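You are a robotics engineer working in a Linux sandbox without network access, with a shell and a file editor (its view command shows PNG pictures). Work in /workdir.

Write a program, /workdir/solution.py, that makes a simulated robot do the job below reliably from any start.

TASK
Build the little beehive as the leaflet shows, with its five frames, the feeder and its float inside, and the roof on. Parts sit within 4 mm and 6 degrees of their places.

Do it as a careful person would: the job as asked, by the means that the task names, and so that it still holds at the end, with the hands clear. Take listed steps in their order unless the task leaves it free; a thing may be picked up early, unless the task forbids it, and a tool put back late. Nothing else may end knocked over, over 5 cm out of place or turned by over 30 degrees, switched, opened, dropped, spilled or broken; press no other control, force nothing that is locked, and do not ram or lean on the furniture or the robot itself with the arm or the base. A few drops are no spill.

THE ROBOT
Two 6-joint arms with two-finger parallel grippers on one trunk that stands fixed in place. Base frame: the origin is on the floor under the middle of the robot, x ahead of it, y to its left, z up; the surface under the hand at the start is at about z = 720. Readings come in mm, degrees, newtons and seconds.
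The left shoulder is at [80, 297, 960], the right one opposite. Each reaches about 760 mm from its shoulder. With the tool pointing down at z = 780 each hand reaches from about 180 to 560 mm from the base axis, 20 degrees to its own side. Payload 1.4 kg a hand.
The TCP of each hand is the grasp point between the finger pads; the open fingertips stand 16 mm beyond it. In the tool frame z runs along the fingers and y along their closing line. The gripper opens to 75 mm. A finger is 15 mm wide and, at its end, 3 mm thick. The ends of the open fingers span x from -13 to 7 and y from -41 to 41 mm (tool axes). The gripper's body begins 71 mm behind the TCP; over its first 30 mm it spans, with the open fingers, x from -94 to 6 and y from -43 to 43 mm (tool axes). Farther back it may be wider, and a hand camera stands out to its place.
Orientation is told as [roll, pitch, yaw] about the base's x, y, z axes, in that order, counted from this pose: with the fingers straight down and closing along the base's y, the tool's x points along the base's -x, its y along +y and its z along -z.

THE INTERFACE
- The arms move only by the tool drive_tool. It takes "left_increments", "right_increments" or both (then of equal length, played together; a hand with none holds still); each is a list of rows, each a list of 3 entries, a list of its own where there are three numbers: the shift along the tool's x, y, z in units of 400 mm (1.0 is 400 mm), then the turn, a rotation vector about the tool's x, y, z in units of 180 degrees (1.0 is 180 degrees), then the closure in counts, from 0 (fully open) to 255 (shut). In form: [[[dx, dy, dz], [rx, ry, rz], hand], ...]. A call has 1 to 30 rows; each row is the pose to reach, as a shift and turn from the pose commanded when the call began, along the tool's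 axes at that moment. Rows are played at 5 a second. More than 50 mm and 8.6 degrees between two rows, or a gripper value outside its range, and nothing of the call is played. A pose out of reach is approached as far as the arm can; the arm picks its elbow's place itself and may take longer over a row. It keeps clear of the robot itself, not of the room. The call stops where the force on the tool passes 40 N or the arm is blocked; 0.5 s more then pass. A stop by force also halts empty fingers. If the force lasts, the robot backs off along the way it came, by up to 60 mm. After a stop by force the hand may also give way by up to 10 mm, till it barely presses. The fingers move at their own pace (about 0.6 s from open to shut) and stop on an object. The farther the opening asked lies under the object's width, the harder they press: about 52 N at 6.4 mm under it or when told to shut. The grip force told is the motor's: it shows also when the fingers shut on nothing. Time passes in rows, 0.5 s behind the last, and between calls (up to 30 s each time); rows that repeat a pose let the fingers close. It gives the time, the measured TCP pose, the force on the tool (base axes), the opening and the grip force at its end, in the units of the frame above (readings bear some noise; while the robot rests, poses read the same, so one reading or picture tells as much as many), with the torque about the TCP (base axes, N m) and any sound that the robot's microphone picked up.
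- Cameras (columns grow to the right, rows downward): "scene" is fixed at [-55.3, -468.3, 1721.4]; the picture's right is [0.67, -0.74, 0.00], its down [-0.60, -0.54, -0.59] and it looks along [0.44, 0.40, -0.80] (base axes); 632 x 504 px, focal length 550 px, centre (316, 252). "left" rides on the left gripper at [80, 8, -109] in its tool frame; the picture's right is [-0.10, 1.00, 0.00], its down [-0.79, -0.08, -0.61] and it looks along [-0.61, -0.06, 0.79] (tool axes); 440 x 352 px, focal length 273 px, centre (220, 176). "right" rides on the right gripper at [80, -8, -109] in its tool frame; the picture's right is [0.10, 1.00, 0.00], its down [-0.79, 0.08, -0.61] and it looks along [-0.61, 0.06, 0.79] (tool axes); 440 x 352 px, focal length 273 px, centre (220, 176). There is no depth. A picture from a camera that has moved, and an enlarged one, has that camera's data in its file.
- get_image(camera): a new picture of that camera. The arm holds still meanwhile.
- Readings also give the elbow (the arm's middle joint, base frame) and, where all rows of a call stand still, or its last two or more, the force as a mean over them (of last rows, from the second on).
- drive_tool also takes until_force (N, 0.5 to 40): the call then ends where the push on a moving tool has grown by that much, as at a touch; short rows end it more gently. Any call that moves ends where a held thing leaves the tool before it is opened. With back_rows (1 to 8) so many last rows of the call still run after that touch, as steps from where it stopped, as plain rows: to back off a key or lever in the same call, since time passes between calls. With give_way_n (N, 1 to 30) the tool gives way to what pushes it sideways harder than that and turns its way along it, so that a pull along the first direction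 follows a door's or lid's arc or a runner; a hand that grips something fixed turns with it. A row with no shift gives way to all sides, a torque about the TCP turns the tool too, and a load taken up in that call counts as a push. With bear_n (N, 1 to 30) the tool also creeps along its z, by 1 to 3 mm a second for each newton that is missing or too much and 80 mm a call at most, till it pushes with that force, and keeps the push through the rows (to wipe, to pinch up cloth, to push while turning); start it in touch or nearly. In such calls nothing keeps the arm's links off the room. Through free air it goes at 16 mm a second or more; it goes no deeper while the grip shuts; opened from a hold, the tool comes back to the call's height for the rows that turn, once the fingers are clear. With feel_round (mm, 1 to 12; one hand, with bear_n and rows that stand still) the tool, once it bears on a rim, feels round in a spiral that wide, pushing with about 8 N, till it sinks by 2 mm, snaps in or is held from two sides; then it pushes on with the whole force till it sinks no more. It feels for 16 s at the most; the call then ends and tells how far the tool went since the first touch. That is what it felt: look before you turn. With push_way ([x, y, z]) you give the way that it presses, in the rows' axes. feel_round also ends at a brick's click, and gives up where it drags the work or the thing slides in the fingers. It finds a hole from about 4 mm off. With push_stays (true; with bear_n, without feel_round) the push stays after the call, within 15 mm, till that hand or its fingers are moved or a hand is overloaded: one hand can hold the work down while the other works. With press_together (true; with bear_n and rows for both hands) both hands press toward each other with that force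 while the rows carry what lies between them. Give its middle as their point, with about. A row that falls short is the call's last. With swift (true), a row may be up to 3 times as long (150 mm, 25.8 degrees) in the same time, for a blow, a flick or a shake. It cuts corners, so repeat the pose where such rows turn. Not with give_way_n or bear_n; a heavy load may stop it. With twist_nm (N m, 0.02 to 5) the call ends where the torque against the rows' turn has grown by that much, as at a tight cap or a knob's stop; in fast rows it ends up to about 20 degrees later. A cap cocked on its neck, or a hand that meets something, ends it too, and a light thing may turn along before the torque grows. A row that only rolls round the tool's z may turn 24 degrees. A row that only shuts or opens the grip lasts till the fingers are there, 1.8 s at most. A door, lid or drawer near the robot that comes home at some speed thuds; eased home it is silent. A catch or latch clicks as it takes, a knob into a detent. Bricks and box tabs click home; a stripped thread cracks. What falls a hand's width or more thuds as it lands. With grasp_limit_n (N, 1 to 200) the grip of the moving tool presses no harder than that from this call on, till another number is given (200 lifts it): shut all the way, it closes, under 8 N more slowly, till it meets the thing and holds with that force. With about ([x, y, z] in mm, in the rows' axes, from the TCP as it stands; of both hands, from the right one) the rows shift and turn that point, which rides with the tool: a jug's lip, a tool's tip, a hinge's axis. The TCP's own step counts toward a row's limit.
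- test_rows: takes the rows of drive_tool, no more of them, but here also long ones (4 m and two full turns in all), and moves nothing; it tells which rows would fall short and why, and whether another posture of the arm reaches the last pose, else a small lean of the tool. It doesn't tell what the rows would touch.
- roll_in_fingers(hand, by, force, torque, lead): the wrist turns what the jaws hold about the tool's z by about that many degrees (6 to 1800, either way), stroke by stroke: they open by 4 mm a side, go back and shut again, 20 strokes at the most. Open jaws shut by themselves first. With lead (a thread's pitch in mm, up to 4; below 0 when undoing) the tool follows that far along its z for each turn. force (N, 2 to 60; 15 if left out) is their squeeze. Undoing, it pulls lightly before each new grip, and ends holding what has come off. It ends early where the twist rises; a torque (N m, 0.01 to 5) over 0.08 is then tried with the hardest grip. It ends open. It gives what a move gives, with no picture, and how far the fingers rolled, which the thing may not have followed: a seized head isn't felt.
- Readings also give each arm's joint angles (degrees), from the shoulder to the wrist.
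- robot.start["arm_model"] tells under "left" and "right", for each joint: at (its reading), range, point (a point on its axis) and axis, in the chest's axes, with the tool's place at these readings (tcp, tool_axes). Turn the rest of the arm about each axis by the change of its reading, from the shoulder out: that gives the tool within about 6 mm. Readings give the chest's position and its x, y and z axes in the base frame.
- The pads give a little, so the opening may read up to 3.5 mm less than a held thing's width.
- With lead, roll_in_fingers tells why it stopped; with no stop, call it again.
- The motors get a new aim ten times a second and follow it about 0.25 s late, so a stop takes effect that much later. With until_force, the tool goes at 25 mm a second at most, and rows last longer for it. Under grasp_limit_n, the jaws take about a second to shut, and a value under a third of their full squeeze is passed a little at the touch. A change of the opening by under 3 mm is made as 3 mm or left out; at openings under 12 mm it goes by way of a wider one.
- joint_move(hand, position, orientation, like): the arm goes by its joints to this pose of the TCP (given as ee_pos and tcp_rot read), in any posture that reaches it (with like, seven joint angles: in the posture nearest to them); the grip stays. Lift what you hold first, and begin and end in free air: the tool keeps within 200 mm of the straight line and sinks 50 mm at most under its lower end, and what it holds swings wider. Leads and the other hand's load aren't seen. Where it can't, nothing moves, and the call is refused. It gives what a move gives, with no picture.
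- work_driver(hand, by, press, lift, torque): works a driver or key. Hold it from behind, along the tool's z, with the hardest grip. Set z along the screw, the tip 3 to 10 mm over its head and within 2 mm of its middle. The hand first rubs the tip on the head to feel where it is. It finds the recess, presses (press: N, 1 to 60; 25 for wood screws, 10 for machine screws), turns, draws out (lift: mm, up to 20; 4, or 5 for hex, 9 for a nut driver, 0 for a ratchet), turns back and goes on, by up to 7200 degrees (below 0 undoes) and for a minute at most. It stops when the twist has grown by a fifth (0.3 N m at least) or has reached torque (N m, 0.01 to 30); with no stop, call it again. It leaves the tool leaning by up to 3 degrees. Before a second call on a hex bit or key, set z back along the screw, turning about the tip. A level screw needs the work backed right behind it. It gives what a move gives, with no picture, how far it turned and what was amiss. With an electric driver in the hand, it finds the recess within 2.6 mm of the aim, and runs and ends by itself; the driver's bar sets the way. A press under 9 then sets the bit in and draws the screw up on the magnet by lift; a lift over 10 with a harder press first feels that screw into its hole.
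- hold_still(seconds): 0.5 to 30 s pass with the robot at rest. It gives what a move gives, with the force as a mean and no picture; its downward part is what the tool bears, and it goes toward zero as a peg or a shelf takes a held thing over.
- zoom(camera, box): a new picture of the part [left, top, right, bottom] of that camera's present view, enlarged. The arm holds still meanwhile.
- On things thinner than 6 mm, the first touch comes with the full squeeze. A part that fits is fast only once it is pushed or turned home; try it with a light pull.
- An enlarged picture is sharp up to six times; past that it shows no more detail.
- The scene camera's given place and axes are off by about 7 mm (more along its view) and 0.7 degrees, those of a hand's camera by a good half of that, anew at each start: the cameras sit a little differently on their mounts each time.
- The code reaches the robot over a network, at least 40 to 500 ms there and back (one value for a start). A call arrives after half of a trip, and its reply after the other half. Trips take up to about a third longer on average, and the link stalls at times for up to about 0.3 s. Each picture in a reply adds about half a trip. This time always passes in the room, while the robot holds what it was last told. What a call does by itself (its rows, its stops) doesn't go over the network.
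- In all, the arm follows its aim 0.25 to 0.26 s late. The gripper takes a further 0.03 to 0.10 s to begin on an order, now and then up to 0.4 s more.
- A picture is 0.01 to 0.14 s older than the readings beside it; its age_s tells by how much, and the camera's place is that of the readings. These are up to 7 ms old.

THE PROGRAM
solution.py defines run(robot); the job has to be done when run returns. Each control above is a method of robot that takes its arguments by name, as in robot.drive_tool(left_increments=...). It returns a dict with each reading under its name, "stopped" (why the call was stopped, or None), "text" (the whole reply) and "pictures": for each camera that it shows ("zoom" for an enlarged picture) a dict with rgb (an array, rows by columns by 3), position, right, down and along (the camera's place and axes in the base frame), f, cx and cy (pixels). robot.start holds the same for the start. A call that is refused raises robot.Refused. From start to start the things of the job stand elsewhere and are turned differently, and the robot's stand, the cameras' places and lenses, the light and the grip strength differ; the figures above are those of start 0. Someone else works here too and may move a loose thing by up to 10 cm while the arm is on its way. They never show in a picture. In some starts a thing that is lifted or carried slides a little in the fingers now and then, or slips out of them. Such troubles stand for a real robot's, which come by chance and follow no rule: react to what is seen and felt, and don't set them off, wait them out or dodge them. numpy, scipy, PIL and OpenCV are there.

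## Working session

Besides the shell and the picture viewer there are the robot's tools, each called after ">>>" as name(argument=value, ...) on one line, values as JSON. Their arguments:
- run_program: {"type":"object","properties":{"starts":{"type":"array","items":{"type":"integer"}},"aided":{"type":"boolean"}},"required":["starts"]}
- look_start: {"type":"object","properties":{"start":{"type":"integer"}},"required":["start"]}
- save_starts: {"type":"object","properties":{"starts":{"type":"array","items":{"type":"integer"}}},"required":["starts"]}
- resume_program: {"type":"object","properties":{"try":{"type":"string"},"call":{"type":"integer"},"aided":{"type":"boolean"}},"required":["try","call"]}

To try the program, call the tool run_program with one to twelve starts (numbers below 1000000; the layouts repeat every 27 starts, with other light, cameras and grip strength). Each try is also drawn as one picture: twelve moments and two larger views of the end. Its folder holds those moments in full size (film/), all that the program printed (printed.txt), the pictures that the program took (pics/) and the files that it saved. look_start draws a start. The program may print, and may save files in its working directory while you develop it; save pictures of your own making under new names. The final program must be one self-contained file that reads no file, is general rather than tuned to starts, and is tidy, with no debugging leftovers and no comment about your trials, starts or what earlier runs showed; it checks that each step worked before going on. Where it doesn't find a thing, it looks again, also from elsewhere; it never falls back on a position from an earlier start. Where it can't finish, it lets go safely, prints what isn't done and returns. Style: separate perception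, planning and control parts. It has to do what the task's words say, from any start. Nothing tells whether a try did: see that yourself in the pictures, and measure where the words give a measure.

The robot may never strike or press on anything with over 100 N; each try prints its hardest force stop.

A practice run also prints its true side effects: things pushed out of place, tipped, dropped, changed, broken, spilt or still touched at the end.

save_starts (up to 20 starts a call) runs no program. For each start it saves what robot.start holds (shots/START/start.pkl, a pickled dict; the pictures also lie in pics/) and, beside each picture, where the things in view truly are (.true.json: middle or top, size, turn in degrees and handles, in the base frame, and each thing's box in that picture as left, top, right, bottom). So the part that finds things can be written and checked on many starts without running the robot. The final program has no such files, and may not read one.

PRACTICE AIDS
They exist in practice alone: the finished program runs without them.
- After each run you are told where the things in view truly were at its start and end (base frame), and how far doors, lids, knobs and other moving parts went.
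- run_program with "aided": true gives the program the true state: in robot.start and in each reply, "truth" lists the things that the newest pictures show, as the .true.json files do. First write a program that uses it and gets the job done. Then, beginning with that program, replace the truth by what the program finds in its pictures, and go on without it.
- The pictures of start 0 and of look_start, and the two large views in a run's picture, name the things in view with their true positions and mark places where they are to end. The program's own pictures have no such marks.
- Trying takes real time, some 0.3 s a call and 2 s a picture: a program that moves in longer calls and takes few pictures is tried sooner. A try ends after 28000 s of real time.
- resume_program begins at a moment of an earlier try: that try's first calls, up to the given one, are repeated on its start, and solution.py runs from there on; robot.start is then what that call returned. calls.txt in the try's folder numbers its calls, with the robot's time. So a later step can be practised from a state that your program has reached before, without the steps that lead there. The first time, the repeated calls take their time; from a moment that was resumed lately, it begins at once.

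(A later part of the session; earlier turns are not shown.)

```bash
cd /workdir; cat src/m3_belief.py; cat src/m4_track.py | head -150
```

```text
from m2_shapes import *

# ======================================================================================
# Perception 1: the belief. One Kalman filter holds the poses of all things and cameras and
# the errors of both arms, so that every picture improves all of them.
# ======================================================================================


def spread(mm, degrees):
    """Standard deviations of a twist; each argument is one number or three."""
    return np.r_[np.broadcast_to(mm, 3), np.broadcast_to(degrees, 3) * DEG]


class Node:
    """A pose that is counted from a parent: another node, an arm's tool, or the base frame (None)."""

    def __init__(self, name, shape, parent, local, index):
        self.name, self.shape, self.parent, self.local, self.index = name, shape, parent, local, index
        self.lost = self.fallen = False

    @property
    def pose(self):
        return self.local if self.parent is None else self.parent.pose @ self.local

    @property
    def middle(self):
        return moved(self.pose, self.shape.middle)

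    @property
    def corners(self):
        return moved(self.pose, self.shape.corners)

    @property
    def line(self):
        """This node and the nodes that it rides on."""
        return [self] + (self.parent.line if isinstance(self.parent, Node) else [])

    def jacobian(self, size):
        J = np.zeros((6, size)) if self.parent is None else self.parent.jacobian(size)
        J[:, self.index] += adjoint(self.pose)
        return J


class ArmModel:
    """Where an arm truly is, given its reading: offsets, sag and backlash of its joints."""

    # Rows: fixed offset, sag under the hand's weight, backlash, and a rest that changes as the arm moves.
    EXPECTED = np.array([[0] * 6, [0, 0.4, 0, 1.5, 2.0, 1.0], [0, 0, 0, 0.1, 0.1, 0.05], [0] * 6])
    SPREAD = np.array([[2.0] * 6, [0, 0.8, 0.8, 1.2, 1.5, 1.5], [0, 0.05, 0.05, 0.08, 0.08, 0.08], [0.11] + [0.08] * 5])
    PAN_PLAY = 0.16
    HAND_MASS_AT = (-40, 0, -110)
    USUAL_LEVERS = np.array([0, 1.3, 1.1, 0.25, 0, 0])

    def __init__(self, belief, side, reading, mount):
        self.side, self.name = side, side
        self.base = belief.add_node(side + " base", None, None, shift(*SHOULDER[side]), spread(5, 1.0))
        self.errors, self.index = self.EXPECTED.copy(), belief.add_states(self.SPREAD.ravel())
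        self.mount = mount
        self.camera = belief.add_node(side + " camera", None, self, mount, spread(3, 0.4))
        self.reading, self.opening = reading, 75.0
        self.refresh()

    def refresh(self):
        angles = joint_angles(self.side, self.reading)
        self.levers = self._levers(angles)
        self.links = link_poses(self.base.pose, angles + (self.levers * self.errors).sum(0))
        self.pose = self.links[-1]

    def _levers(self, angles):
        """How much each kind of error counts in each joint in this posture."""
        links = link_poses(np.eye(4), angles)
        mass = moved(links[-1], self.HAND_MASS_AT)
        torque = np.array([(mass - T[:3, 3])[:2] @ T[1::-1, "xyz".index(axis)].dot(np.diag([1, -1])) for T, (_, axis) in zip(links, JOINTS)])
        return np.array([np.ones(6), torque / 300, np.tanh(torque / 3), np.ones(6)])

    def _true_angles(self, tools):
        return joint_angles(self.side, shift(*SHOULDER[self.side]) @ inv(self.base.pose) @ np.asarray(tools))

    def command_for(self, tool):
        """The reading at which the tool truly stands at this pose."""
        angles = true = self._true_angles(tool)
        for _ in range(2):
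            angles = true - (self._levers(angles) * self.errors).sum(0)
        return tool_at(self.side, angles)

    def slack(self, tools):
        """How many degrees the tightest joint has left at one true tool pose or many."""
        true = self._true_angles(tools)
        return np.minimum(slack(true - self.errors[0] - self.USUAL_LEVERS * self.errors[1]), slack(true) + 3)

    def jacobian(self, size):
        J = self.base.jacobian(size)
        axes = np.array([adjoint(T)[:, 3 + "xyz".index(axis)] for T, (_, axis) in zip(self.links, JOINTS)]).T
        J[:, self.index] += np.tile(axes, 4) * self.levers.ravel() * DEG
        return J

    def shapes(self):
        return hand_shapes(self.pose, self.opening) + [(shape, self.links[k]) for k, shape in LINKS.items()]


def camera_pose(picture):
    T = shift(*picture["position"])
    u, _, v = np.linalg.svd(np.array([picture["right"], picture["down"], picture["along"]]).T)
    T[:3, :3] = u @ v
    return T


def tool_reading(reply, side):
    return pose_from_reading(reply[side + "_ee_pos"], reply[side + "_tcp_rot"])


class Belief:
    IN_RACK = spread((0.7, 0.3, 0.2), (0.3, 0.05, 0.1))

    def __init__(self, start):
        self.cov = np.zeros((0, 0))
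        self.nodes, self.things, self.arms = [], {}, {}
        pictures = start["pictures"]
        self.cameras = {"scene": self.add_node("scene camera", None, None, camera_pose(pictures["scene"]), spread(6, 0.6))}
        for side in SIDES:
            reading = tool_reading(start, side)
            self.arms[side] = ArmModel(self, side, reading, inv(reading) @ camera_pose(pictures[side]))
            self.cameras[side] = self.arms[side].camera
        self._pin([self.cameras["scene"]] + [arm.base for arm in self.arms.values()])
        self.things["platform"] = self.add_node("platform", PLATFORM, None, np.eye(4), spread((5, 0, 0), 0))
        for name in (*RACKS, *LOOSE):
            root = self.things[name] = self.add_node(name, SHAPES[name], None, np.eye(4), np.zeros(6))
            root.lost = True
            for part, kind, y in RACKS.get(name, ()):
                self.things[part] = self.add_node(part, SHAPES[kind], root, shift(0, y, RACK_SEAT), self.IN_RACK)

    def _pin(self, nodes):
        """Pictures tell only how things stand to each other, so these nodes' mean place on the floor is taken as given."""
        D = sum((adjoint(shift(*-node.pose[:3, 3])) @ node.jacobian(len(self.cov)))[:2] for node in nodes)
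        self.cov -= self.cov @ D.T @ np.linalg.solve(D @ self.cov @ D.T, D @ self.cov)

    def add_states(self, deviations):
        old = len(self.cov)
        self.cov = np.pad(self.cov, (0, len(deviations)))
        self.cov[old:, old:] = np.diag(np.square(deviations))
        return slice(old, len(self.cov))

    def add_node(self, name, shape, parent, local, deviations):
        self.nodes.append(Node(name, shape, parent, local, self.add_states(deviations)))
        return self.nodes[-1]

    def known(self):
        return [thing for thing in self.things.values() if not any(node.lost for node in thing.line)]

    def family(self, thing):
        """The thing and all that rides on it."""
        return [other for other in self.things.values() if thing in other.line]

    def put(self, thing, parent, local, deviations):
        """Sets a thing at a new pose, forgetting what was known of it."""
        thing.parent, thing.local, thing.lost = parent, local, False
        self.cov[thing.index] = self.cov[:, thing.index] = 0
        self.loosen(thing, deviations)

    def lose(self, thing, fallen=False):
        """The thing's place is no longer known, nor, if it has fallen, which way up it lies."""
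        thing.lost, thing.fallen = True, thing.fallen or fallen

    def reframe(self, thing, shape, T):
        """From now on the thing is counted as this shape, which stands so in its present axes."""
        F = np.eye(len(self.cov))
        F[thing.index, thing.index] = adjoint(inv(T))
        self.cov, thing.shape, thing.local = F @ self.cov @ F.T, shape, thing.local @ T

    def loosen(self, node, deviations, frame=np.eye(4)):
        """The node may have moved by this much along and about a frame that is given in its own axes."""
        A = adjoint(frame)
        self.cov[node.index, node.index] += A @ np.diag(np.square(deviations)) @ A.T

    def loosen_alike(self, things, deviation):
        """These things may all have made the same shift, of about this vector (base frame) either way."""
        change = np.zeros(len(self.cov))
        for thing in things:
            change[thing.index][:3] = deviation @ thing.pose[:3, :3]
        self.cov += np.outer(change, change)

    def attach(self, thing, parent):
        """From now on the thing moves with this parent."""
        F, pose = np.eye(len(self.cov)), thing.pose
        F[thing.index] = adjoint(inv(pose)) @ self.relative(thing, parent)
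        self.cov = F @ self.cov @ F.T
        thing.parent, thing.local = parent, pose if parent is None else inv(parent.pose) @ pose

    def correct(self, change):
        for node in self.nodes:
            node.local = node.local @ step(change[node.index])
        for arm in self.arms.values():
            arm.errors = arm.errors + change[arm.index].reshape(4, 6)
            arm.refresh()

    def snapshot(self):
        return (self.cov.copy(), [(node.shape, node.parent, node.local, node.lost) for node in self.nodes],
                [arm.errors.copy() for arm in self.arms.values()])

    def restore(self, snapshot):
        self.cov = snapshot[0].copy()
        for node, state in zip(self.nodes, snapshot[1]):
            node.shape, node.parent, node.local, node.lost = state
        for arm, errors in zip(self.arms.values(), snapshot[2]):
            arm.errors = errors.copy()
            arm.refresh()

    def arm_moved(self, side, readings, opening, slow, jolt):
        """Follows an arm through these readings; jolt (degrees) is what a contact or a load may add."""
        arm = self.arms[side]
        travel = np.diff(joint_angles(side, np.array([arm.reading, *readings])), axis=0)
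        keep = np.exp(-np.abs(travel).sum(0) / 15 - 0.03 * (0.5 + np.abs(travel).sum()))
        play = arm.errors[3, 0]
        for pan in travel[:, 0]:
            play = np.clip(play - pan, -arm.PAN_PLAY, arm.PAN_PLAY)
        keep[0] = 0.8 * np.exp(-np.abs(travel[:, 0]).sum() / 0.4)
        arm.errors[3] *= keep
        arm.errors[3, 0] = 0.8 * play if slow else 0.0
        rest = slice(arm.index.stop - 6, arm.index.stop)
        self.cov[rest] *= keep[:, None]
        self.cov[:, rest] *= keep
        self.cov[rest, rest] += np.diag(arm.SPREAD[3] ** 2 * (1 - keep ** 2) + jolt ** 2)
        arm.reading, arm.opening = readings[-1], opening
        arm.refresh()

    def relative(self, thing, other):
        """How the thing's pose as seen from the other node (a twist in the base frame) changes with the states."""
        return thing.jacobian(len(self.cov)) - (0 if other is None else other.jacobian(len(self.cov)))

    def observe(self, thing, other, expected, deviations, frame=np.eye(4)):
        """The thing is known to stand so, counted from the other node; an infinite deviation says nothing."""
        known = np.isfinite(deviations)
        A = adjoint(inv(frame))[known]
        D = A @ adjoint(inv(thing.pose)) @ self.relative(thing, other)
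        gain = self.cov @ D.T @ np.linalg.inv(D @ self.cov @ D.T + np.diag(deviations[known] ** 2))
        self.correct(gain @ A @ twist_of(inv(thing.pose) @ other.pose @ expected))
        self.cov -= gain @ D @ self.cov
        self.cov = (self.cov + self.cov.T) / 2

    def doubt(self, thing, other):
        """Largest standard deviation (mm) of the thing's corners as seen from the other node."""
        D = adjoint(inv(thing.pose)) @ self.relative(thing, other)
        A = np.array([adjoint(shift(*-corner))[:3] for corner in thing.shape.corners]) @ D
        return float(np.sqrt(np.einsum("cin,nm,cim->ci", A, self.cov, A, optimize=True).max()))

    def robot_shapes(self):
        return TRUNK[1:] + [part for arm in self.arms.values() for part in arm.shapes()]
from m3_belief import *

# ======================================================================================
# Perception 2: tracking. The shapes' edges are laid over a picture, matched to edges of the
# right colours, and the belief is corrected by what is left between them.
# ======================================================================================


def colour_features(rgb):
    r, g, b = np.moveaxis(np.log(rgb.astype(np.float32) + 12), -1, 0)
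    return np.stack([r - g, b - g, (r + g + b) / 3], -1)


def sample(image, uv):
    flat = (uv.reshape(len(uv), -1, 2) - 0.5).astype(np.float32)
    values = cv2.remap(image, flat[..., 0], flat[..., 1], cv2.INTER_LINEAR, borderMode=cv2.BORDER_REPLICATE)
    return values.reshape(uv.shape[:-1] + image.shape[2:])


def cast(shapes, origin, rays):
    """For each ray: how far it gets, which shape it hits (-1: none), the material, and 1 if a side face."""
    depth = np.where(rays[:, 2] < -1e-3, (TABLE - 2 - origin[2]) / np.minimum(rays[:, 2], -1e-3), 1e5)
    owner, material, side = np.full(len(rays), -1), np.zeros(len(rays), int), np.zeros(len(rays), int)
    for k, (shape, T) in enumerate(shapes):
        shape, T = shape.boxed(T)
        start, inverse = (origin - T[:3, 3]) @ T[:3, :3], 1 / (T[:3, :3].T @ rays.T + 1e-12)
        a, b = (shape.bounds - start)[..., None] * inverse
        leave = np.maximum(a, b).min(0)
        near = np.nonzero((np.minimum(a, b).max(0) < np.minimum(leave, depth)) & (leave > 0))[0]
        if not len(near):
            continue
        a, b = ((corner - start).T[..., None] * inverse[:, None, near] for corner in (shape.low, shape.high))
        enter = np.minimum(a, b)
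        reach = enter.max(0)
        reach[(reach > np.maximum(a, b).min(0)) | (reach < 0)] = 1e9
        box, column = reach.argmin(0), np.arange(len(near))
        closer = reach[box, column] < depth[near]
        hit, box, column = near[closer], box[closer], column[closer]
        depth[hit], owner[hit], material[hit] = reach[box, column], k, shape.material[box]
        side[hit] = np.abs(T[2, enter[:, box, column].argmax(0)]) < 0.6
    return depth, owner, material, side


class Picture:
    """A picture with its camera, which may be shrunk for coarse work."""

    def __init__(self, camera, rgb, focal, centre, table_colour):
        self.camera, self.rgb, self.focal, self.centre = camera, rgb, focal, np.array(centre, float)
        self.size = np.array(rgb.shape[1::-1])
        self.table_colour = table_colour
        self.smooth = cv2.GaussianBlur(rgb.astype(np.float32), (0, 0), 0.7)

    def shrunk(self, factor):
        width, height = self.size // factor
        small = cv2.resize(self.rgb[:height * factor, :width * factor], (width, height), interpolation=cv2.INTER_AREA)
        return self if factor == 1 else Picture(self.camera, small, self.focal / factor, self.centre / factor, self.table_colour)

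    def colours(self, uv):
        return colour_features(sample(self.smooth, uv)) - self.table_colour

    def project(self, points):
        local = moved(inv(self.camera.pose), points)
        depth = np.maximum(local[..., 2], 1e-3)
        return self.centre + self.focal * local[..., :2] / depth[..., None], depth

    def inside(self, uv, margin=0):
        return ((uv > margin) & (uv < self.size - margin)).all(-1)

    def rays(self, uv):
        """Rays through pixels, scaled so that the way along them is the depth."""
        return np.c_[(uv - self.centre) / self.focal, np.ones(len(uv))] @ self.camera.pose[:3, :3].T

    def cast(self, shapes, uv):
        return cast(shapes, self.camera.pose[:3, 3], self.rays(uv))

    def pixels(self, spacing, low=(0, 0), high=None):
        high = self.size if high is None else high
        return np.stack(np.meshgrid(*(np.arange(a + spacing / 2, b, spacing) for a, b in zip(low, high))), -1)


def colour_misfit(colours, material, side):
    """Squared distance in hue from a material, in units of its spread, which is wider in the shade.

    Gloss changes how rich a colour shows, so some of that is forgiven.
    """
    expected = COLOUR[material, side]
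    hue = expected[..., :2]
    richness = np.clip((colours[..., :2] * hue).sum(-1) / ((hue ** 2).sum(-1) + 1e-6), 0.8, 1.35)
    shade = 1 + 1.6 * np.maximum(np.minimum(expected[..., 2], -0.5) - 0.15 - colours[..., 2], 0)
    return ((colours[..., :2] - richness[..., None] * hue) ** 2).sum(-1) / (COLOUR_SPREAD[material] * shade) ** 2


def likeness(colours, material):
    """From 0 to 1: how well each colour suits a material, in the light or in the shade."""
    misfit = np.minimum(colour_misfit(colours, material, 0), colour_misfit(colours, material, 1))
    top, side = COLOUR[material, :, 2]
    misfit += (np.maximum(np.maximum(colours[..., 2] - top - 0.2, side - 0.45 - colours[..., 2]), 0) / 0.15) ** 2
    return 1 / (1 + 0.04 * np.exp(np.minimum(misfit, 40) / 2))


class Edges:
    """The edge samples that should show in a picture, and the edges found across each of them."""

    SPACING, ASIDE, REACH = 5.0, 1.8, 13

    def __init__(self, picture, things, shapes):
        self.picture = picture
        columns = [self._samples(k, thing) for k, thing in enumerate(things)]
        self.thing, self.edge, self.points, self.uv, self.depth, self.normal = (np.concatenate(c) for c in zip(*columns))
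        self.keep(picture.cast(shapes, self.uv)[0] > self.depth - 1.2)
        sides = [picture.cast(shapes, self.uv + sign * self.ASIDE * self.normal) for sign in (-1, 1)]
        owner, self.material, self.side = (np.stack([s[k] for s in sides], 1) for k in (1, 2, 3))
        contrast = np.diff(COLOUR[self.material, self.side], axis=1)[:, 0]
        self.keep((owner == self.thing[:, None]).any(1) & (self.material != MATERIAL["robot"]).all(1)
                  & ((np.abs(contrast).max(1) > 0.12) | (owner < 0).any(1)))
        if len(self.uv):
            self._find_candidates()

    def keep(self, mask):
        for name, value in vars(self).items():
            if isinstance(value, np.ndarray):
                setattr(self, name, value[mask])

    def _samples(self, k, thing):
        shape, T = thing.shape, thing.pose
        points = moved(T, shape.points)
        uv, depth = self.picture.project(points)
        along = self.picture.project(points + SAMPLE_STEP * shape.along @ T[:3, :3].T)[0] - uv
        length = np.linalg.norm(along, axis=1) + 1e-9
        shown = (depth > 30) & self.picture.inside(uv, 5) & (points[:, 2] > TABLE + 2)
        chosen = shown & (np.diff(np.cumsum(np.minimum(length, self.SPACING) * shown) // self.SPACING, prepend=0) > 0)
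        normal = (along / length[:, None])[:, ::-1] * [1, -1]
        return np.full(chosen.sum(), k), (shape.edge + 1000 * k)[chosen], points[chosen], uv[chosen], depth[chosen], normal[chosen]

    def _find_candidates(self):
        """Across each sample: where the picture has edges, and how well the colours on both sides fit."""
        across = np.arange(-self.REACH - 2, self.REACH + 2.1, 0.5)
        along = self.normal[:, ::-1] * [-1, 1]
        uv = self.uv[:, None] + across[:, None] * self.normal[:, None]
        profile = sum(sample(self.picture.smooth, uv + d * along[:, None]) for d in (-1.5, 0, 1.5)) / 3
        slope = np.linalg.norm(profile[:, 2:] - profile[:, :-2], axis=2)
        before, middle, after = slope[:, 2:-4], slope[:, 3:-3], slope[:, 4:-2]
        strength = middle / (profile[:, 4:-4].mean(2) + 25)
        peak = (middle > before) & (middle >= after) & (strength > 0.025)
        self.offsets = across[4:-4] + 0.25 * (before - after) / np.minimum(before - 2 * middle + after, -1e-6) * peak
        colours = colour_features(profile) - self.picture.table_colour
        both = colours[:, :-8], colours[:, 8:]
        fit = peak * np.minimum(strength / 0.07, 1)
        for k, colour in enumerate(both):
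            material, side = self.material[:, k, None], self.side[:, k, None]
```

```bash
cd /workdir; cat src/m4_track.py | tail -n +151; cat src/m5_search.py
```

```text
            fit = fit * np.maximum(np.exp(-colour_misfit(colour, material, side) / 5), np.where(material == 0, 0.3, 0.01))
        expected = np.diff(COLOUR[self.material, self.side][..., 2], axis=1)
        self.fit = fit * np.maximum(np.exp(-((both[1] - both[0])[..., 2] - expected) ** 2 / 0.5), 0.15)

    def gradient(self):
        """How each sample moves across its edge (pixels) with a twist of its thing in the base frame."""
        C, picture = self.picture.camera.pose, self.picture
        local = np.c_[self.normal * picture.focal, -((self.uv - picture.centre) * self.normal).sum(1)]
        way = local / self.depth[:, None] @ C[:3, :3].T
        return np.c_[way, np.cross(self.points, way)]

    def match(self, expected, window):
        """The likeliest offset of each sample's edge near the expected one, and the trust in it."""
        weights = self.fit * np.exp(-0.5 * ((self.offsets - expected[:, None]) / window[:, None]) ** 2)
        total = weights.sum(1)
        return (weights * self.offsets).sum(1) / (total + 1e-9), total / (total + 0.06)


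class View:
    """One picture's part in a round of fitting: its edge samples as linear functions of the belief."""

    SHAPE_ERROR = 0.2

    def __init__(self, belief, picture, things, others, widest):
        self.edges = edges = Edges(picture, things, [(thing.shape, thing.pose) for thing in things] + others)
        shown, column = np.unique(edges.thing, return_inverse=True)
        self.D = np.concatenate([belief.relative(things[k], picture.camera) for k in shown] + [np.zeros((0, len(belief.cov)))])
        self.A = np.zeros((len(edges.uv), len(self.D)))
        np.put_along_axis(self.A, 6 * column[:, None] + np.arange(6), edges.gradient(), 1)
        vague = np.sqrt(np.maximum(((self.A @ (self.D @ belief.cov @ self.D.T)) * self.A).sum(1), 0))
        blur = self.SHAPE_ERROR * picture.focal / edges.depth
        self.least = np.hypot(0.72, blur)
        self.window = np.maximum(np.clip(1.5 * vague + 1, 1, min(widest, 7)), self.least)
        self.shared = (0.25 ** 2 + blur ** 2) / 2

    def pull(self, twists, trust):
        """The information and the pull of the edges that match once the things have moved by these twists."""
        offsets, matched = self.edges.match(self.A @ twists, self.window)
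        variance = self.window ** 2 / 2 + np.bincount(self.edges.edge, matched)[self.edges.edge] * self.shared
        weighted = self.A.T * (trust[self.edges.thing] * matched / variance)
        self.window = np.maximum(self.window * 0.76, self.least)
        return weighted @ self.A, weighted @ offsets

    def tally(self, twists, count):
        """For each thing: how many samples found their edge, and how many there are."""
        matched = self.edges.match(self.A @ twists, np.maximum(self.window, 1.15 * self.least))[1]
        return np.bincount(self.edges.thing, matched, count), np.bincount(self.edges.thing, minlength=count)


class Fit:
    """Corrects the belief by pictures: from shrunk ones and wide windows, where it is vague, down to the full ones."""

    def __init__(self, belief, pictures, ignored=()):
        self.belief, self.pictures, self.things = belief, pictures, belief.known()
        self.others = belief.robot_shapes()
        self.trust = np.array([thing not in ignored for thing in self.things])
        self.change, self.gain = np.zeros(len(belief.cov)), None
        self.found, self.count = np.zeros((2, len(pictures), len(self.things)))
        reach = np.array([self._vagueness(picture) for picture in pictures])
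        for _ in range(6 if self.things else 0):
            factor = np.clip(np.ceil(reach / 6), 1, 4).astype(int)
            last = reach.max() < 1.6 and self.gain is not None
            self._round([picture.shrunk(f) for picture, f in zip(pictures, factor)], reach / factor)
            reach = np.minimum(reach / 2.2, np.where(factor == 1, 1.5, 6.0 * (factor - 1)))
            if last or self.gain is None:
                break
        if self.gain is not None:
            D, K = self.gain
            B = belief.cov @ D.T
            belief.cov -= B @ ((K + K.T) / 2) @ B.T
        for k, j in zip(*np.nonzero(self.count)):
            if self.things[j].name in SMALL:
                self.found[k, j] *= self._filled(pictures[k], j)

    def _filled(self, picture, j):
        """From 0 to 1: whether a small thing's colour fills its outline and ends there, since its few edges could be anything's."""
        thing = self.things[j]
        outline = picture.project(thing.corners)[0]
        margin = 0.25 * np.ptp(outline, axis=0).min() + 3
        low, high = np.clip([outline.min(0) - margin, outline.max(0) + margin], 0, picture.size)
        spacing = max(1.0, np.sqrt(np.prod(high - low)) / 40)
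        pixels = picture.pixels(spacing, low, high)
        if pixels.size < 50:
            return 1.0
        owner = picture.cast([(other.shape, other.pose) for other in self.things] + self.others, pixels.reshape(-1, 2))[1].reshape(pixels.shape[:2])
        away = spacing * cv2.distanceTransform((owner != j).astype(np.uint8), cv2.DIST_L2, 3)
        alike = likeness(picture.colours(pixels), thing.shape.material[0])
        inside, around = alike[owner == j], alike[(owner < 0) & (away > 2) & (away < margin) & (thing.parent is None)]
        return np.clip((inside.sum() + 1) / (len(inside) + 1) - 2 * around.sum() / (len(around) + 1), 0, 0.4) / 0.4

    def _vagueness(self, picture):
        """How far (pixels) the vaguest thing in view may show from where it is believed to be."""
        worst = 0.0
        for thing in self.things:
            middle = thing.middle
            uv, depth = picture.project(middle)
            if picture.inside(uv, -60) and depth > 30:
                A = picture.camera.pose[:3, :2].T @ adjoint(shift(*-middle))[:3] @ self.belief.relative(thing, picture.camera)
                worst = max(worst, np.sqrt(np.diag(A @ self.belief.cov @ A.T).max()) * picture.focal / depth)
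        return 1.5 * worst + 1

    def _round(self, pictures, widest):
        views = {k: View(self.belief, picture, self.things, self.others, widest[k]) for k, picture in enumerate(pictures)}
        views = {k: view for k, view in views.items() if len(view.A) >= 6}
        if not views:
            return
        D = np.concatenate([view.D for view in views.values()])
        S, cuts = D @ self.belief.cov @ D.T, np.cumsum([len(view.D) for view in views.values()])[:-1]
        done, twists = D @ self.change, np.zeros(len(D))
        for _ in range(9):
            blocks, pulls = zip(*(view.pull(part, self.trust) for view, part in zip(views.values(), np.split(twists, cuts))))
            H = linalg.block_diag(*blocks)
            system = np.eye(len(D)) + H @ S
            pull = np.linalg.solve(system, np.concatenate(pulls) + H @ done)
            twists = S @ pull - done
        for (k, view), part in zip(views.items(), np.split(twists, cuts)):
            self.found[k], self.count[k] = view.tally(part, len(self.things))
        change = self.belief.cov @ (D.T @ pull)
        self.belief.correct(change - self.change)
        self.change, self.gain = change, (D, np.linalg.solve(system, H))

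    def seen(self, things, pictures=slice(None)):
        """The share of these things' edge samples that found an edge, and how many there were."""
        chosen = [thing in things for thing in self.things]
        count = self.count[pictures, chosen].sum()
        return self.found[pictures, chosen].sum() / max(count, 1), count

    def evidence(self, things):
        """Edges found count for these things' poses, edges missed against them."""
        share, count = self.seen(things)
        return (share - 0.55) * count

    def shows(self, things):
        share, count = self.seen(things)
        return count >= 10 and share >= 0.5

    def denies(self, things):
        """Whether the things are missing in the pictures as a whole, and no single picture shows them clearly."""
        share, count = self.seen(things)
        singles = [self.seen(things, k) for k in range(len(self.pictures))]
        return count >= 10 and share < 0.5 and not any(count >= 80 and share > 0.65 for share, count in singles)
from m4_track import *

# ======================================================================================
# Perception 3: taking pictures, and searching them for things whose place isn't known
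# ======================================================================================


def table_colour(picture, robot_shapes):
    """The colour of the commonest light pixels that are a little warmer than the robot's grey."""
    pixels = picture.pixels(4).reshape(-1, 2)
    greys = picture.colours(pixels)[picture.cast(robot_shapes, pixels)[1] >= 0, :2]
    hue = np.median(np.r_[greys, [(0.04, -0.05)]], axis=0) + (0.03, -0.07)
    colours = colour_features(cv2.GaussianBlur(picture.rgb, (0, 0), 1.5)).reshape(-1, 3)
    colours = colours[colours[:, 2] > np.percentile(colours[:, 2], 35)]
    for radius in (0.1, 0.06, 0.04):
        distance = np.linalg.norm(colours[:, :2] - hue, axis=1)
        near = colours[distance <= max(radius, np.percentile(distance, 2))]
        hue = np.median(near[:, :2], axis=0)
    return np.median(near, axis=0)


def within_work(spots):
    return (spots[..., 0] > 140) & (spots[..., 0] < 720) & (np.abs(spots[..., 1]) < 950)


class Search:
    """Looks for a group of shapes on the table by comparing drawings of it with a picture's colours."""

    def __init__(self, picture, group, known):
        self.picture, self.group = picture, group
        corners = np.concatenate([moved(T, shape.corners) for shape, T in group])
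        self.corners = np.array(list(itertools.product(*zip(corners.min(0), corners.max(0)))))
        self.middle, self.length = self.corners.mean(0), np.ptp(corners, axis=0).max()
        axis = picture.rays(picture.size[None] / 2)[0]
        self.scale = picture.focal * max(-axis[2], 0.5) / (picture.camera.pose[2, 3] - TABLE)
        self.spacing = int(np.clip(self.length * self.scale / 45, 1, 8))
        small = picture.shrunk(self.spacing)
        colours = colour_features(cv2.GaussianBlur(small.rgb, (0, 0), 0.5)) - picture.table_colour
        coarse = max(1, 4 // self.spacing)
        pixels = small.pixels(coarse)
        covered = small.cast(known, pixels.reshape(-1, 2))[1].reshape(pixels.shape[:2]) >= 0
        covered = cv2.resize(covered.astype(np.uint8), tuple(small.size), interpolation=cv2.INTER_NEAREST)
        self.free = 1 - cv2.dilate(covered, np.ones((3, 3))).astype(np.float32)
        table = likeness(colours, MATERIAL["table"])
        self.foreign = (1 - table) * self.free
        materials = {m for shape, _ in group for m in shape.material} - {MATERIAL["white"]}  # white is too like the table
        self.evidence = {m: (2 * likeness(colours, m) - 1 - table) * self.free for m in materials}
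        self.alike = np.maximum(np.max(list(self.evidence.values()), axis=0), 0)
        self.small = small

    def _spot(self, uv):
        """The place at the group's middle height that shows at these pixels."""
        origin, rays = self.small.camera.pose[:3, 3], self.small.rays(uv)
        return origin + rays * ((TABLE + self.middle[2] - origin[2]) / np.minimum(rays[:, 2:], -0.05))

    def seeds(self, material, count):
        """Places with much of this material around them."""
        width = self.length * self.scale / self.spacing
        heat = cv2.GaussianBlur(np.maximum(self.evidence[material], 0), (0, 0), width / 7).ravel()
        spots = self._spot(self.small.pixels(1).reshape(-1, 2))
        heat = heat * within_work(spots)
        for _ in range(count):
            if heat.max() < 0.06:
                return
            spot = spots[heat.argmax()]
            heat = heat * (np.linalg.norm(spots - spot, axis=1) > max(0.45 * self.length, 25))
            yield spot

    def _pose(self, spot, yaw):
        return on_table(*spot[:2], yaw) @ shift(-self.middle[0], -self.middle[1], 0)

    def compare(self, spot, yaw, leeway):
        """Score, best place within leeway (a share of the length), and the share of the group in view."""
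        T = self._pose(spot, yaw)
        outline = self.small.project(moved(T, self.corners))[0]
        low, high = np.floor(outline.min(0)).astype(int) - 6, np.ceil(outline.max(0)).astype(int) + 6
        if (high - low).max() > 200:
            return -np.inf, spot, 0.0
        pixels = self.small.pixels(1, low, high)
        _, owner, material, _ = self.small.cast([(shape, T @ local) for shape, local in self.group], pixels.reshape(-1, 2))
        inside, material = (owner >= 0).reshape(pixels.shape[:2]), material.reshape(pixels.shape[:2])
        around = (cv2.dilate(inside.astype(np.uint8), np.ones((5, 5))) > 0) & ~inside
        reach = max(1, int(leeway * (high - low).max()))
        window = self.small.pixels(1, low - reach, high + reach).astype(np.float32) - 0.5

        def total(image, mask):
            return cv2.matchTemplate(cv2.remap(image, window, None, cv2.INTER_NEAREST), mask.astype(np.float32), cv2.TM_CCORR)

        score = sum(total(image, inside & (material == m)) for m, image in self.evidence.items()) - 0.7 * total(self.alike, around)
        if self.length < 100:
            farther = cv2.dilate(inside.astype(np.uint8), np.ones((11, 11))) > (inside | around)
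            score -= total(self.foreign, farther) * inside.sum() / max(farther.sum(), 1)
        row, column = np.unravel_index(score.argmax(), score.shape)
        found = self._spot(self.small.project(spot)[0][None] + [column - reach, row - reach])[0]
        telling = inside & (material != MATERIAL["white"])
        area = max(telling.sum(), 1)
        return score.max() / area, found, total(self.free, telling)[row, column] / area

    def best_near(self, spot, yaws):
        """Score, share in view and pose of the best fit near this place, for each good yaw."""
        results = sorted(((*self.compare(spot, yaw, 0.3), yaw) for yaw in yaws), key=lambda r: -r[0])
        for _, spot, _, yaw in results[:3]:
            for turn_by in (5, 2.5) if len(yaws) > 1 else (0, 0):
                score, spot, share, yaw = max(((*self.compare(spot, a, 0.08), a) for a in {yaw - turn_by, yaw, yaw + turn_by}), key=lambda r: r[0])
            yield score, share, self._pose(spot, yaw)


# For the search: a thing's telling material and the yaws that look different. A thing is sought
# only when those of the stages before it are found, since it could be mistaken for a part of them.
LOOKS = {
    "wall rack": ("blue", [0]), "frame rack": ("pine", [0]), "floor": ("wood", range(0, 360, 15)),
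    "roof": ("felt", range(0, 180, 15)), "runner rack": ("wood", [0]), "crown board": ("pine", range(0, 180, 15)),
    "entrance block": ("red", range(0, 180, 15)), "float": ("pine", range(0, 180, 10)), "cork": ("cork", [0]),
}
STAGES = (("wall rack", "frame rack", "floor"), ("roof", "runner rack", "crown board"), SMALL)


def surrounds(thing, margin):
    """Points that enclose a thing with a margin."""
    return np.concatenate([thing.corners + margin * np.array(way) for way in ((1, 1, 0), (-1, -1, 0), (1, -1, -1), (-1, 1, 0))])


class Eyes:
    # How far a thing may have gone unnoticed and still be followed: on the table, and in the fingers.
    NUDGE, SLIP = spread((7, 7, 0), (0, 0, 4)), spread((6, 0.2, 6), (0.3, 7, 0.3))
    LEVEL = spread((0, 0, 0.1), (0.03, 0.03, 0))
    ALONG_AXES = [shift(*far * way) for far in (-84, -62, -40, -20, 20, 40, 62, 84) for way in np.eye(2)]

    def __init__(self, robot, belief):
        self.robot, self.belief = robot, belief
        self.lenses = robot.start["pictures"]
        self.table_colours = dict.fromkeys(self.lenses, 0.0)
        for name, lens in self.lenses.items():
            self.table_colours[name] = table_colour(self.picture_from(name, lens), belief.robot_shapes() + TRUNK[:1])

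    def picture_from(self, name, data):
        return Picture(self.belief.cameras[name], data["rgb"], data["f"], (data["cx"], data["cy"]), self.table_colours[name])

    def take(self, name, around=None):
        """A picture, enlarged as far as these points still show in it."""
        whole = self.picture_from(name, self.lenses[name])
        if around is not None:
            uv = np.clip(whole.project(around)[0], 0, whole.size)
            share = max(((np.ptp(uv, axis=0) + 12) / whole.size).max(), 1 / 5)
            if share < 0.85:
                low = np.clip((uv.min(0) + uv.max(0) - whole.size * share) / 2, 0, whole.size * (1 - share))
                box = [float(edge) for edge in (*low, *(low + whole.size * share))]
                return self.picture_from(name, self.robot.zoom(camera=name, box=box)["pictures"]["zoom"])
        return self.picture_from(name, self.robot.get_image(camera=name)["pictures"][name])

    def _fit(self, pictures):
        """Fits the pictures; things that don't show where they are believed to be get no say."""
        before = self.belief.snapshot()
        fit = Fit(self.belief, pictures)
        doubtful = fit.found.sum(0) < 0.3 * fit.count.sum(0)
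        if fit.count[:, doubtful].sum() <= 12:
            return fit
        self.belief.restore(before)
        return Fit(self.belief, pictures, list(itertools.compress(fit.things, doubtful)))

    def loosen(self, thing, share):
        """Allows for a share of a nudge or, if the thing is held, of a slip."""
        if isinstance(thing.parent, ArmModel):
            self.belief.loosen(thing, share * self.SLIP, inv(thing.local) @ shift(0, 0, 8))
        elif thing.parent is None:
            self.belief.loosen(thing, share * self.NUDGE)

    def _fit_moved(self, pictures, thing, before, local):
        """Fits the pictures anew with a thing at about this pose; gives the fit and the belief before and after it."""
        self.belief.restore(before)
        thing.local = local
        self.loosen(thing, 1.0)
        loosened = self.belief.snapshot()
        return self._fit(pictures), loosened, self.belief.snapshot()

    def explain(self, pictures, shaky=()):
        """Corrects the belief by pictures; a shaky thing is taken to have moved if that explains them clearly better.

        A thing on the bench that has gone far along one of its axes still matches by some edges, so it is tried along them too.
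        """
        before = self.belief.snapshot()
        sight = self._fit(pictures)
        for thing, (poor, offsets) in itertools.product(shaky, ((0.72, [np.eye(4)]), (0.66, self.ALONG_AXES))):
            family, local, after = self.belief.family(thing), thing.local, self.belief.snapshot()
            share, count = sight.seen(family)
            if count < 10 or share >= poor or (len(offsets) > 1 and not (thing.parent is None and share > 0.3)):
                continue
            trials = [self._fit_moved(pictures, thing, before, local @ offset) for offset in offsets]
            other, loosened, fitted = max(trials, key=lambda trial: trial[0].evidence(family))
            if other.shows(family) and other.seen(family)[0] > share + 0.12 + 3 / count and other.seen(family)[1] > 0.6 * count:
                log("moved", thing.name, len(offsets), "%.2f/%d ->" % (share, count), "%.2f/%d" % other.seen(family))
                sight, before, after = other, loosened, fitted
            self.belief.restore(after)
        return sight

    def settle_front(self, picture, thing):
        """Turns a nearly symmetric thing round if the picture suits that better."""
        before, results = self.belief.snapshot(), []
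        for _ in range(2):
            trial = self.belief.snapshot()
            results.append(self._fit([picture]).evidence([thing]))
            self.belief.restore(trial)
            self.belief.reframe(thing, thing.shape, turn("z", 180))
        self.belief.restore(before)
        log("front", np.array(results))
        if results[1] > results[0] + 5:
            self.belief.reframe(thing, thing.shape, turn("z", 180))

    def choose(self, pictures, thing, guesses):
        """Sets a thing at the guess (parent, local pose, deviations) that the pictures bear out best, the first if in doubt.

        Tells whether it shows there, and whether it is clearly at none of the later guesses.
        """
        before, results = self.belief.snapshot(), []
        for k, guess in enumerate(guesses):
            self.belief.restore(before)
            self.belief.put(thing, *guess)
            fit = self._fit(pictures)
            share, count = fit.seen([thing])
            singles = [fit.seen([thing], single) for single in range(len(pictures))]
            share = min([share] + [part + 0.25 for part, samples in singles if samples >= 30])  # no picture may flatly deny it
            results.append(((share - 0.4) * count * (0.85 if k else 1) - 2 * (k > 0), share, count, self.belief.snapshot()))
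        log("choose", thing.name, *["%.2f/%d" % r[1:3] for r in results])
        _, share, count, best = max(results, key=lambda result: result[0])
        self.belief.restore(best)
        return share > 0.42 and count >= 10, all(share < 0.42 and count >= 10 for _, share, count, _ in results[1:])

    def measure_platform(self):
        """Only the fixed camera sees the edge of the robot's platform clearly enough."""
        platform = self.belief.things["platform"]
        platform.shape = PLATFORM_EDGE
        self.look("scene")
        platform.shape = PLATFORM

    def look(self, name, shaky=()):
        return self.explain([self.take(name)], shaky)

    def _try_pose(self, picture, thing, pose):
        """Sets a thing on the table, on the line of sight to this pose, and fits the picture."""
        self.belief.put(thing, None, pose, spread((40, 40, 0), (0, 0, 0.1 if thing.name in RACKS else 4)) + self.LEVEL)
        frame = shift(*thing.shape.middle)
        frame[:3, :3] = pose[:3, :3].T @ picture.camera.pose[:3, :3]
        self.belief.observe(thing, picture.camera, inv(picture.camera.pose) @ pose, spread((4, 4, np.inf), np.inf), frame)
        return Fit(self.belief, [picture])

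    def _guesses(self, picture, thing, shape):
        """The best few poses, with their scores, at which a picture shows the colours of a thing that has this shape."""
        material, yaws = LOOKS[thing.name]
        group = [(shape if member is thing else member.shape, inv(thing.pose) @ member.pose) for member in self.belief.family(thing)]
        search = Search(picture, group, [(other.shape, other.pose) for other in self.belief.known()] + self.belief.robot_shapes())
        guesses = [guess for spot in search.seeds(MATERIAL[material], 4)
                   for guess in search.best_near(spot, range(0, 360, 15) if isinstance(shape, Toppled) else yaws)]
        guesses = [(score, shape, pose) for score, share, pose in guesses if share > 0.6 and score > 0.25 * share and within_work(pose[:3, 3])]
        return sorted(guesses, key=lambda guess: -guess[0])[:4]

    def find(self, picture, thing):
        """Searches a picture for a lost thing; puts it where it shows, if its edges bear that out."""
        family = self.belief.family(thing)
        shapes = [shape for name, shape in SHAPES.items() if name.startswith(thing.name)] if thing.fallen else [thing.shape]
        guesses = [guess for shape in shapes for guess in self._guesses(picture, thing, shape)]
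        if len(family) > 1 and thing.name not in RACKS:
            guesses.append((0.3, thing.shape, thing.pose))  # the hive may only have been hidden
        before = best = self.belief.snapshot()
        best_rating = 0
        for score, shape, pose in guesses:
            self.belief.restore(before)
            thing.shape = shape
            support, count = self._try_pose(picture, thing, pose).seen(family)
            log("rest", thing.name, shape.bounds[1].round(), "%.2f %.2f/%d" % (score, support, count), tw(thing.local)) if thing.fallen else None
            if support > 0.55 and count >= 8 and support + score > best_rating:
                best, best_rating = self.belief.snapshot(), support + score
        self.belief.restore(best)
        return not thing.lost
```

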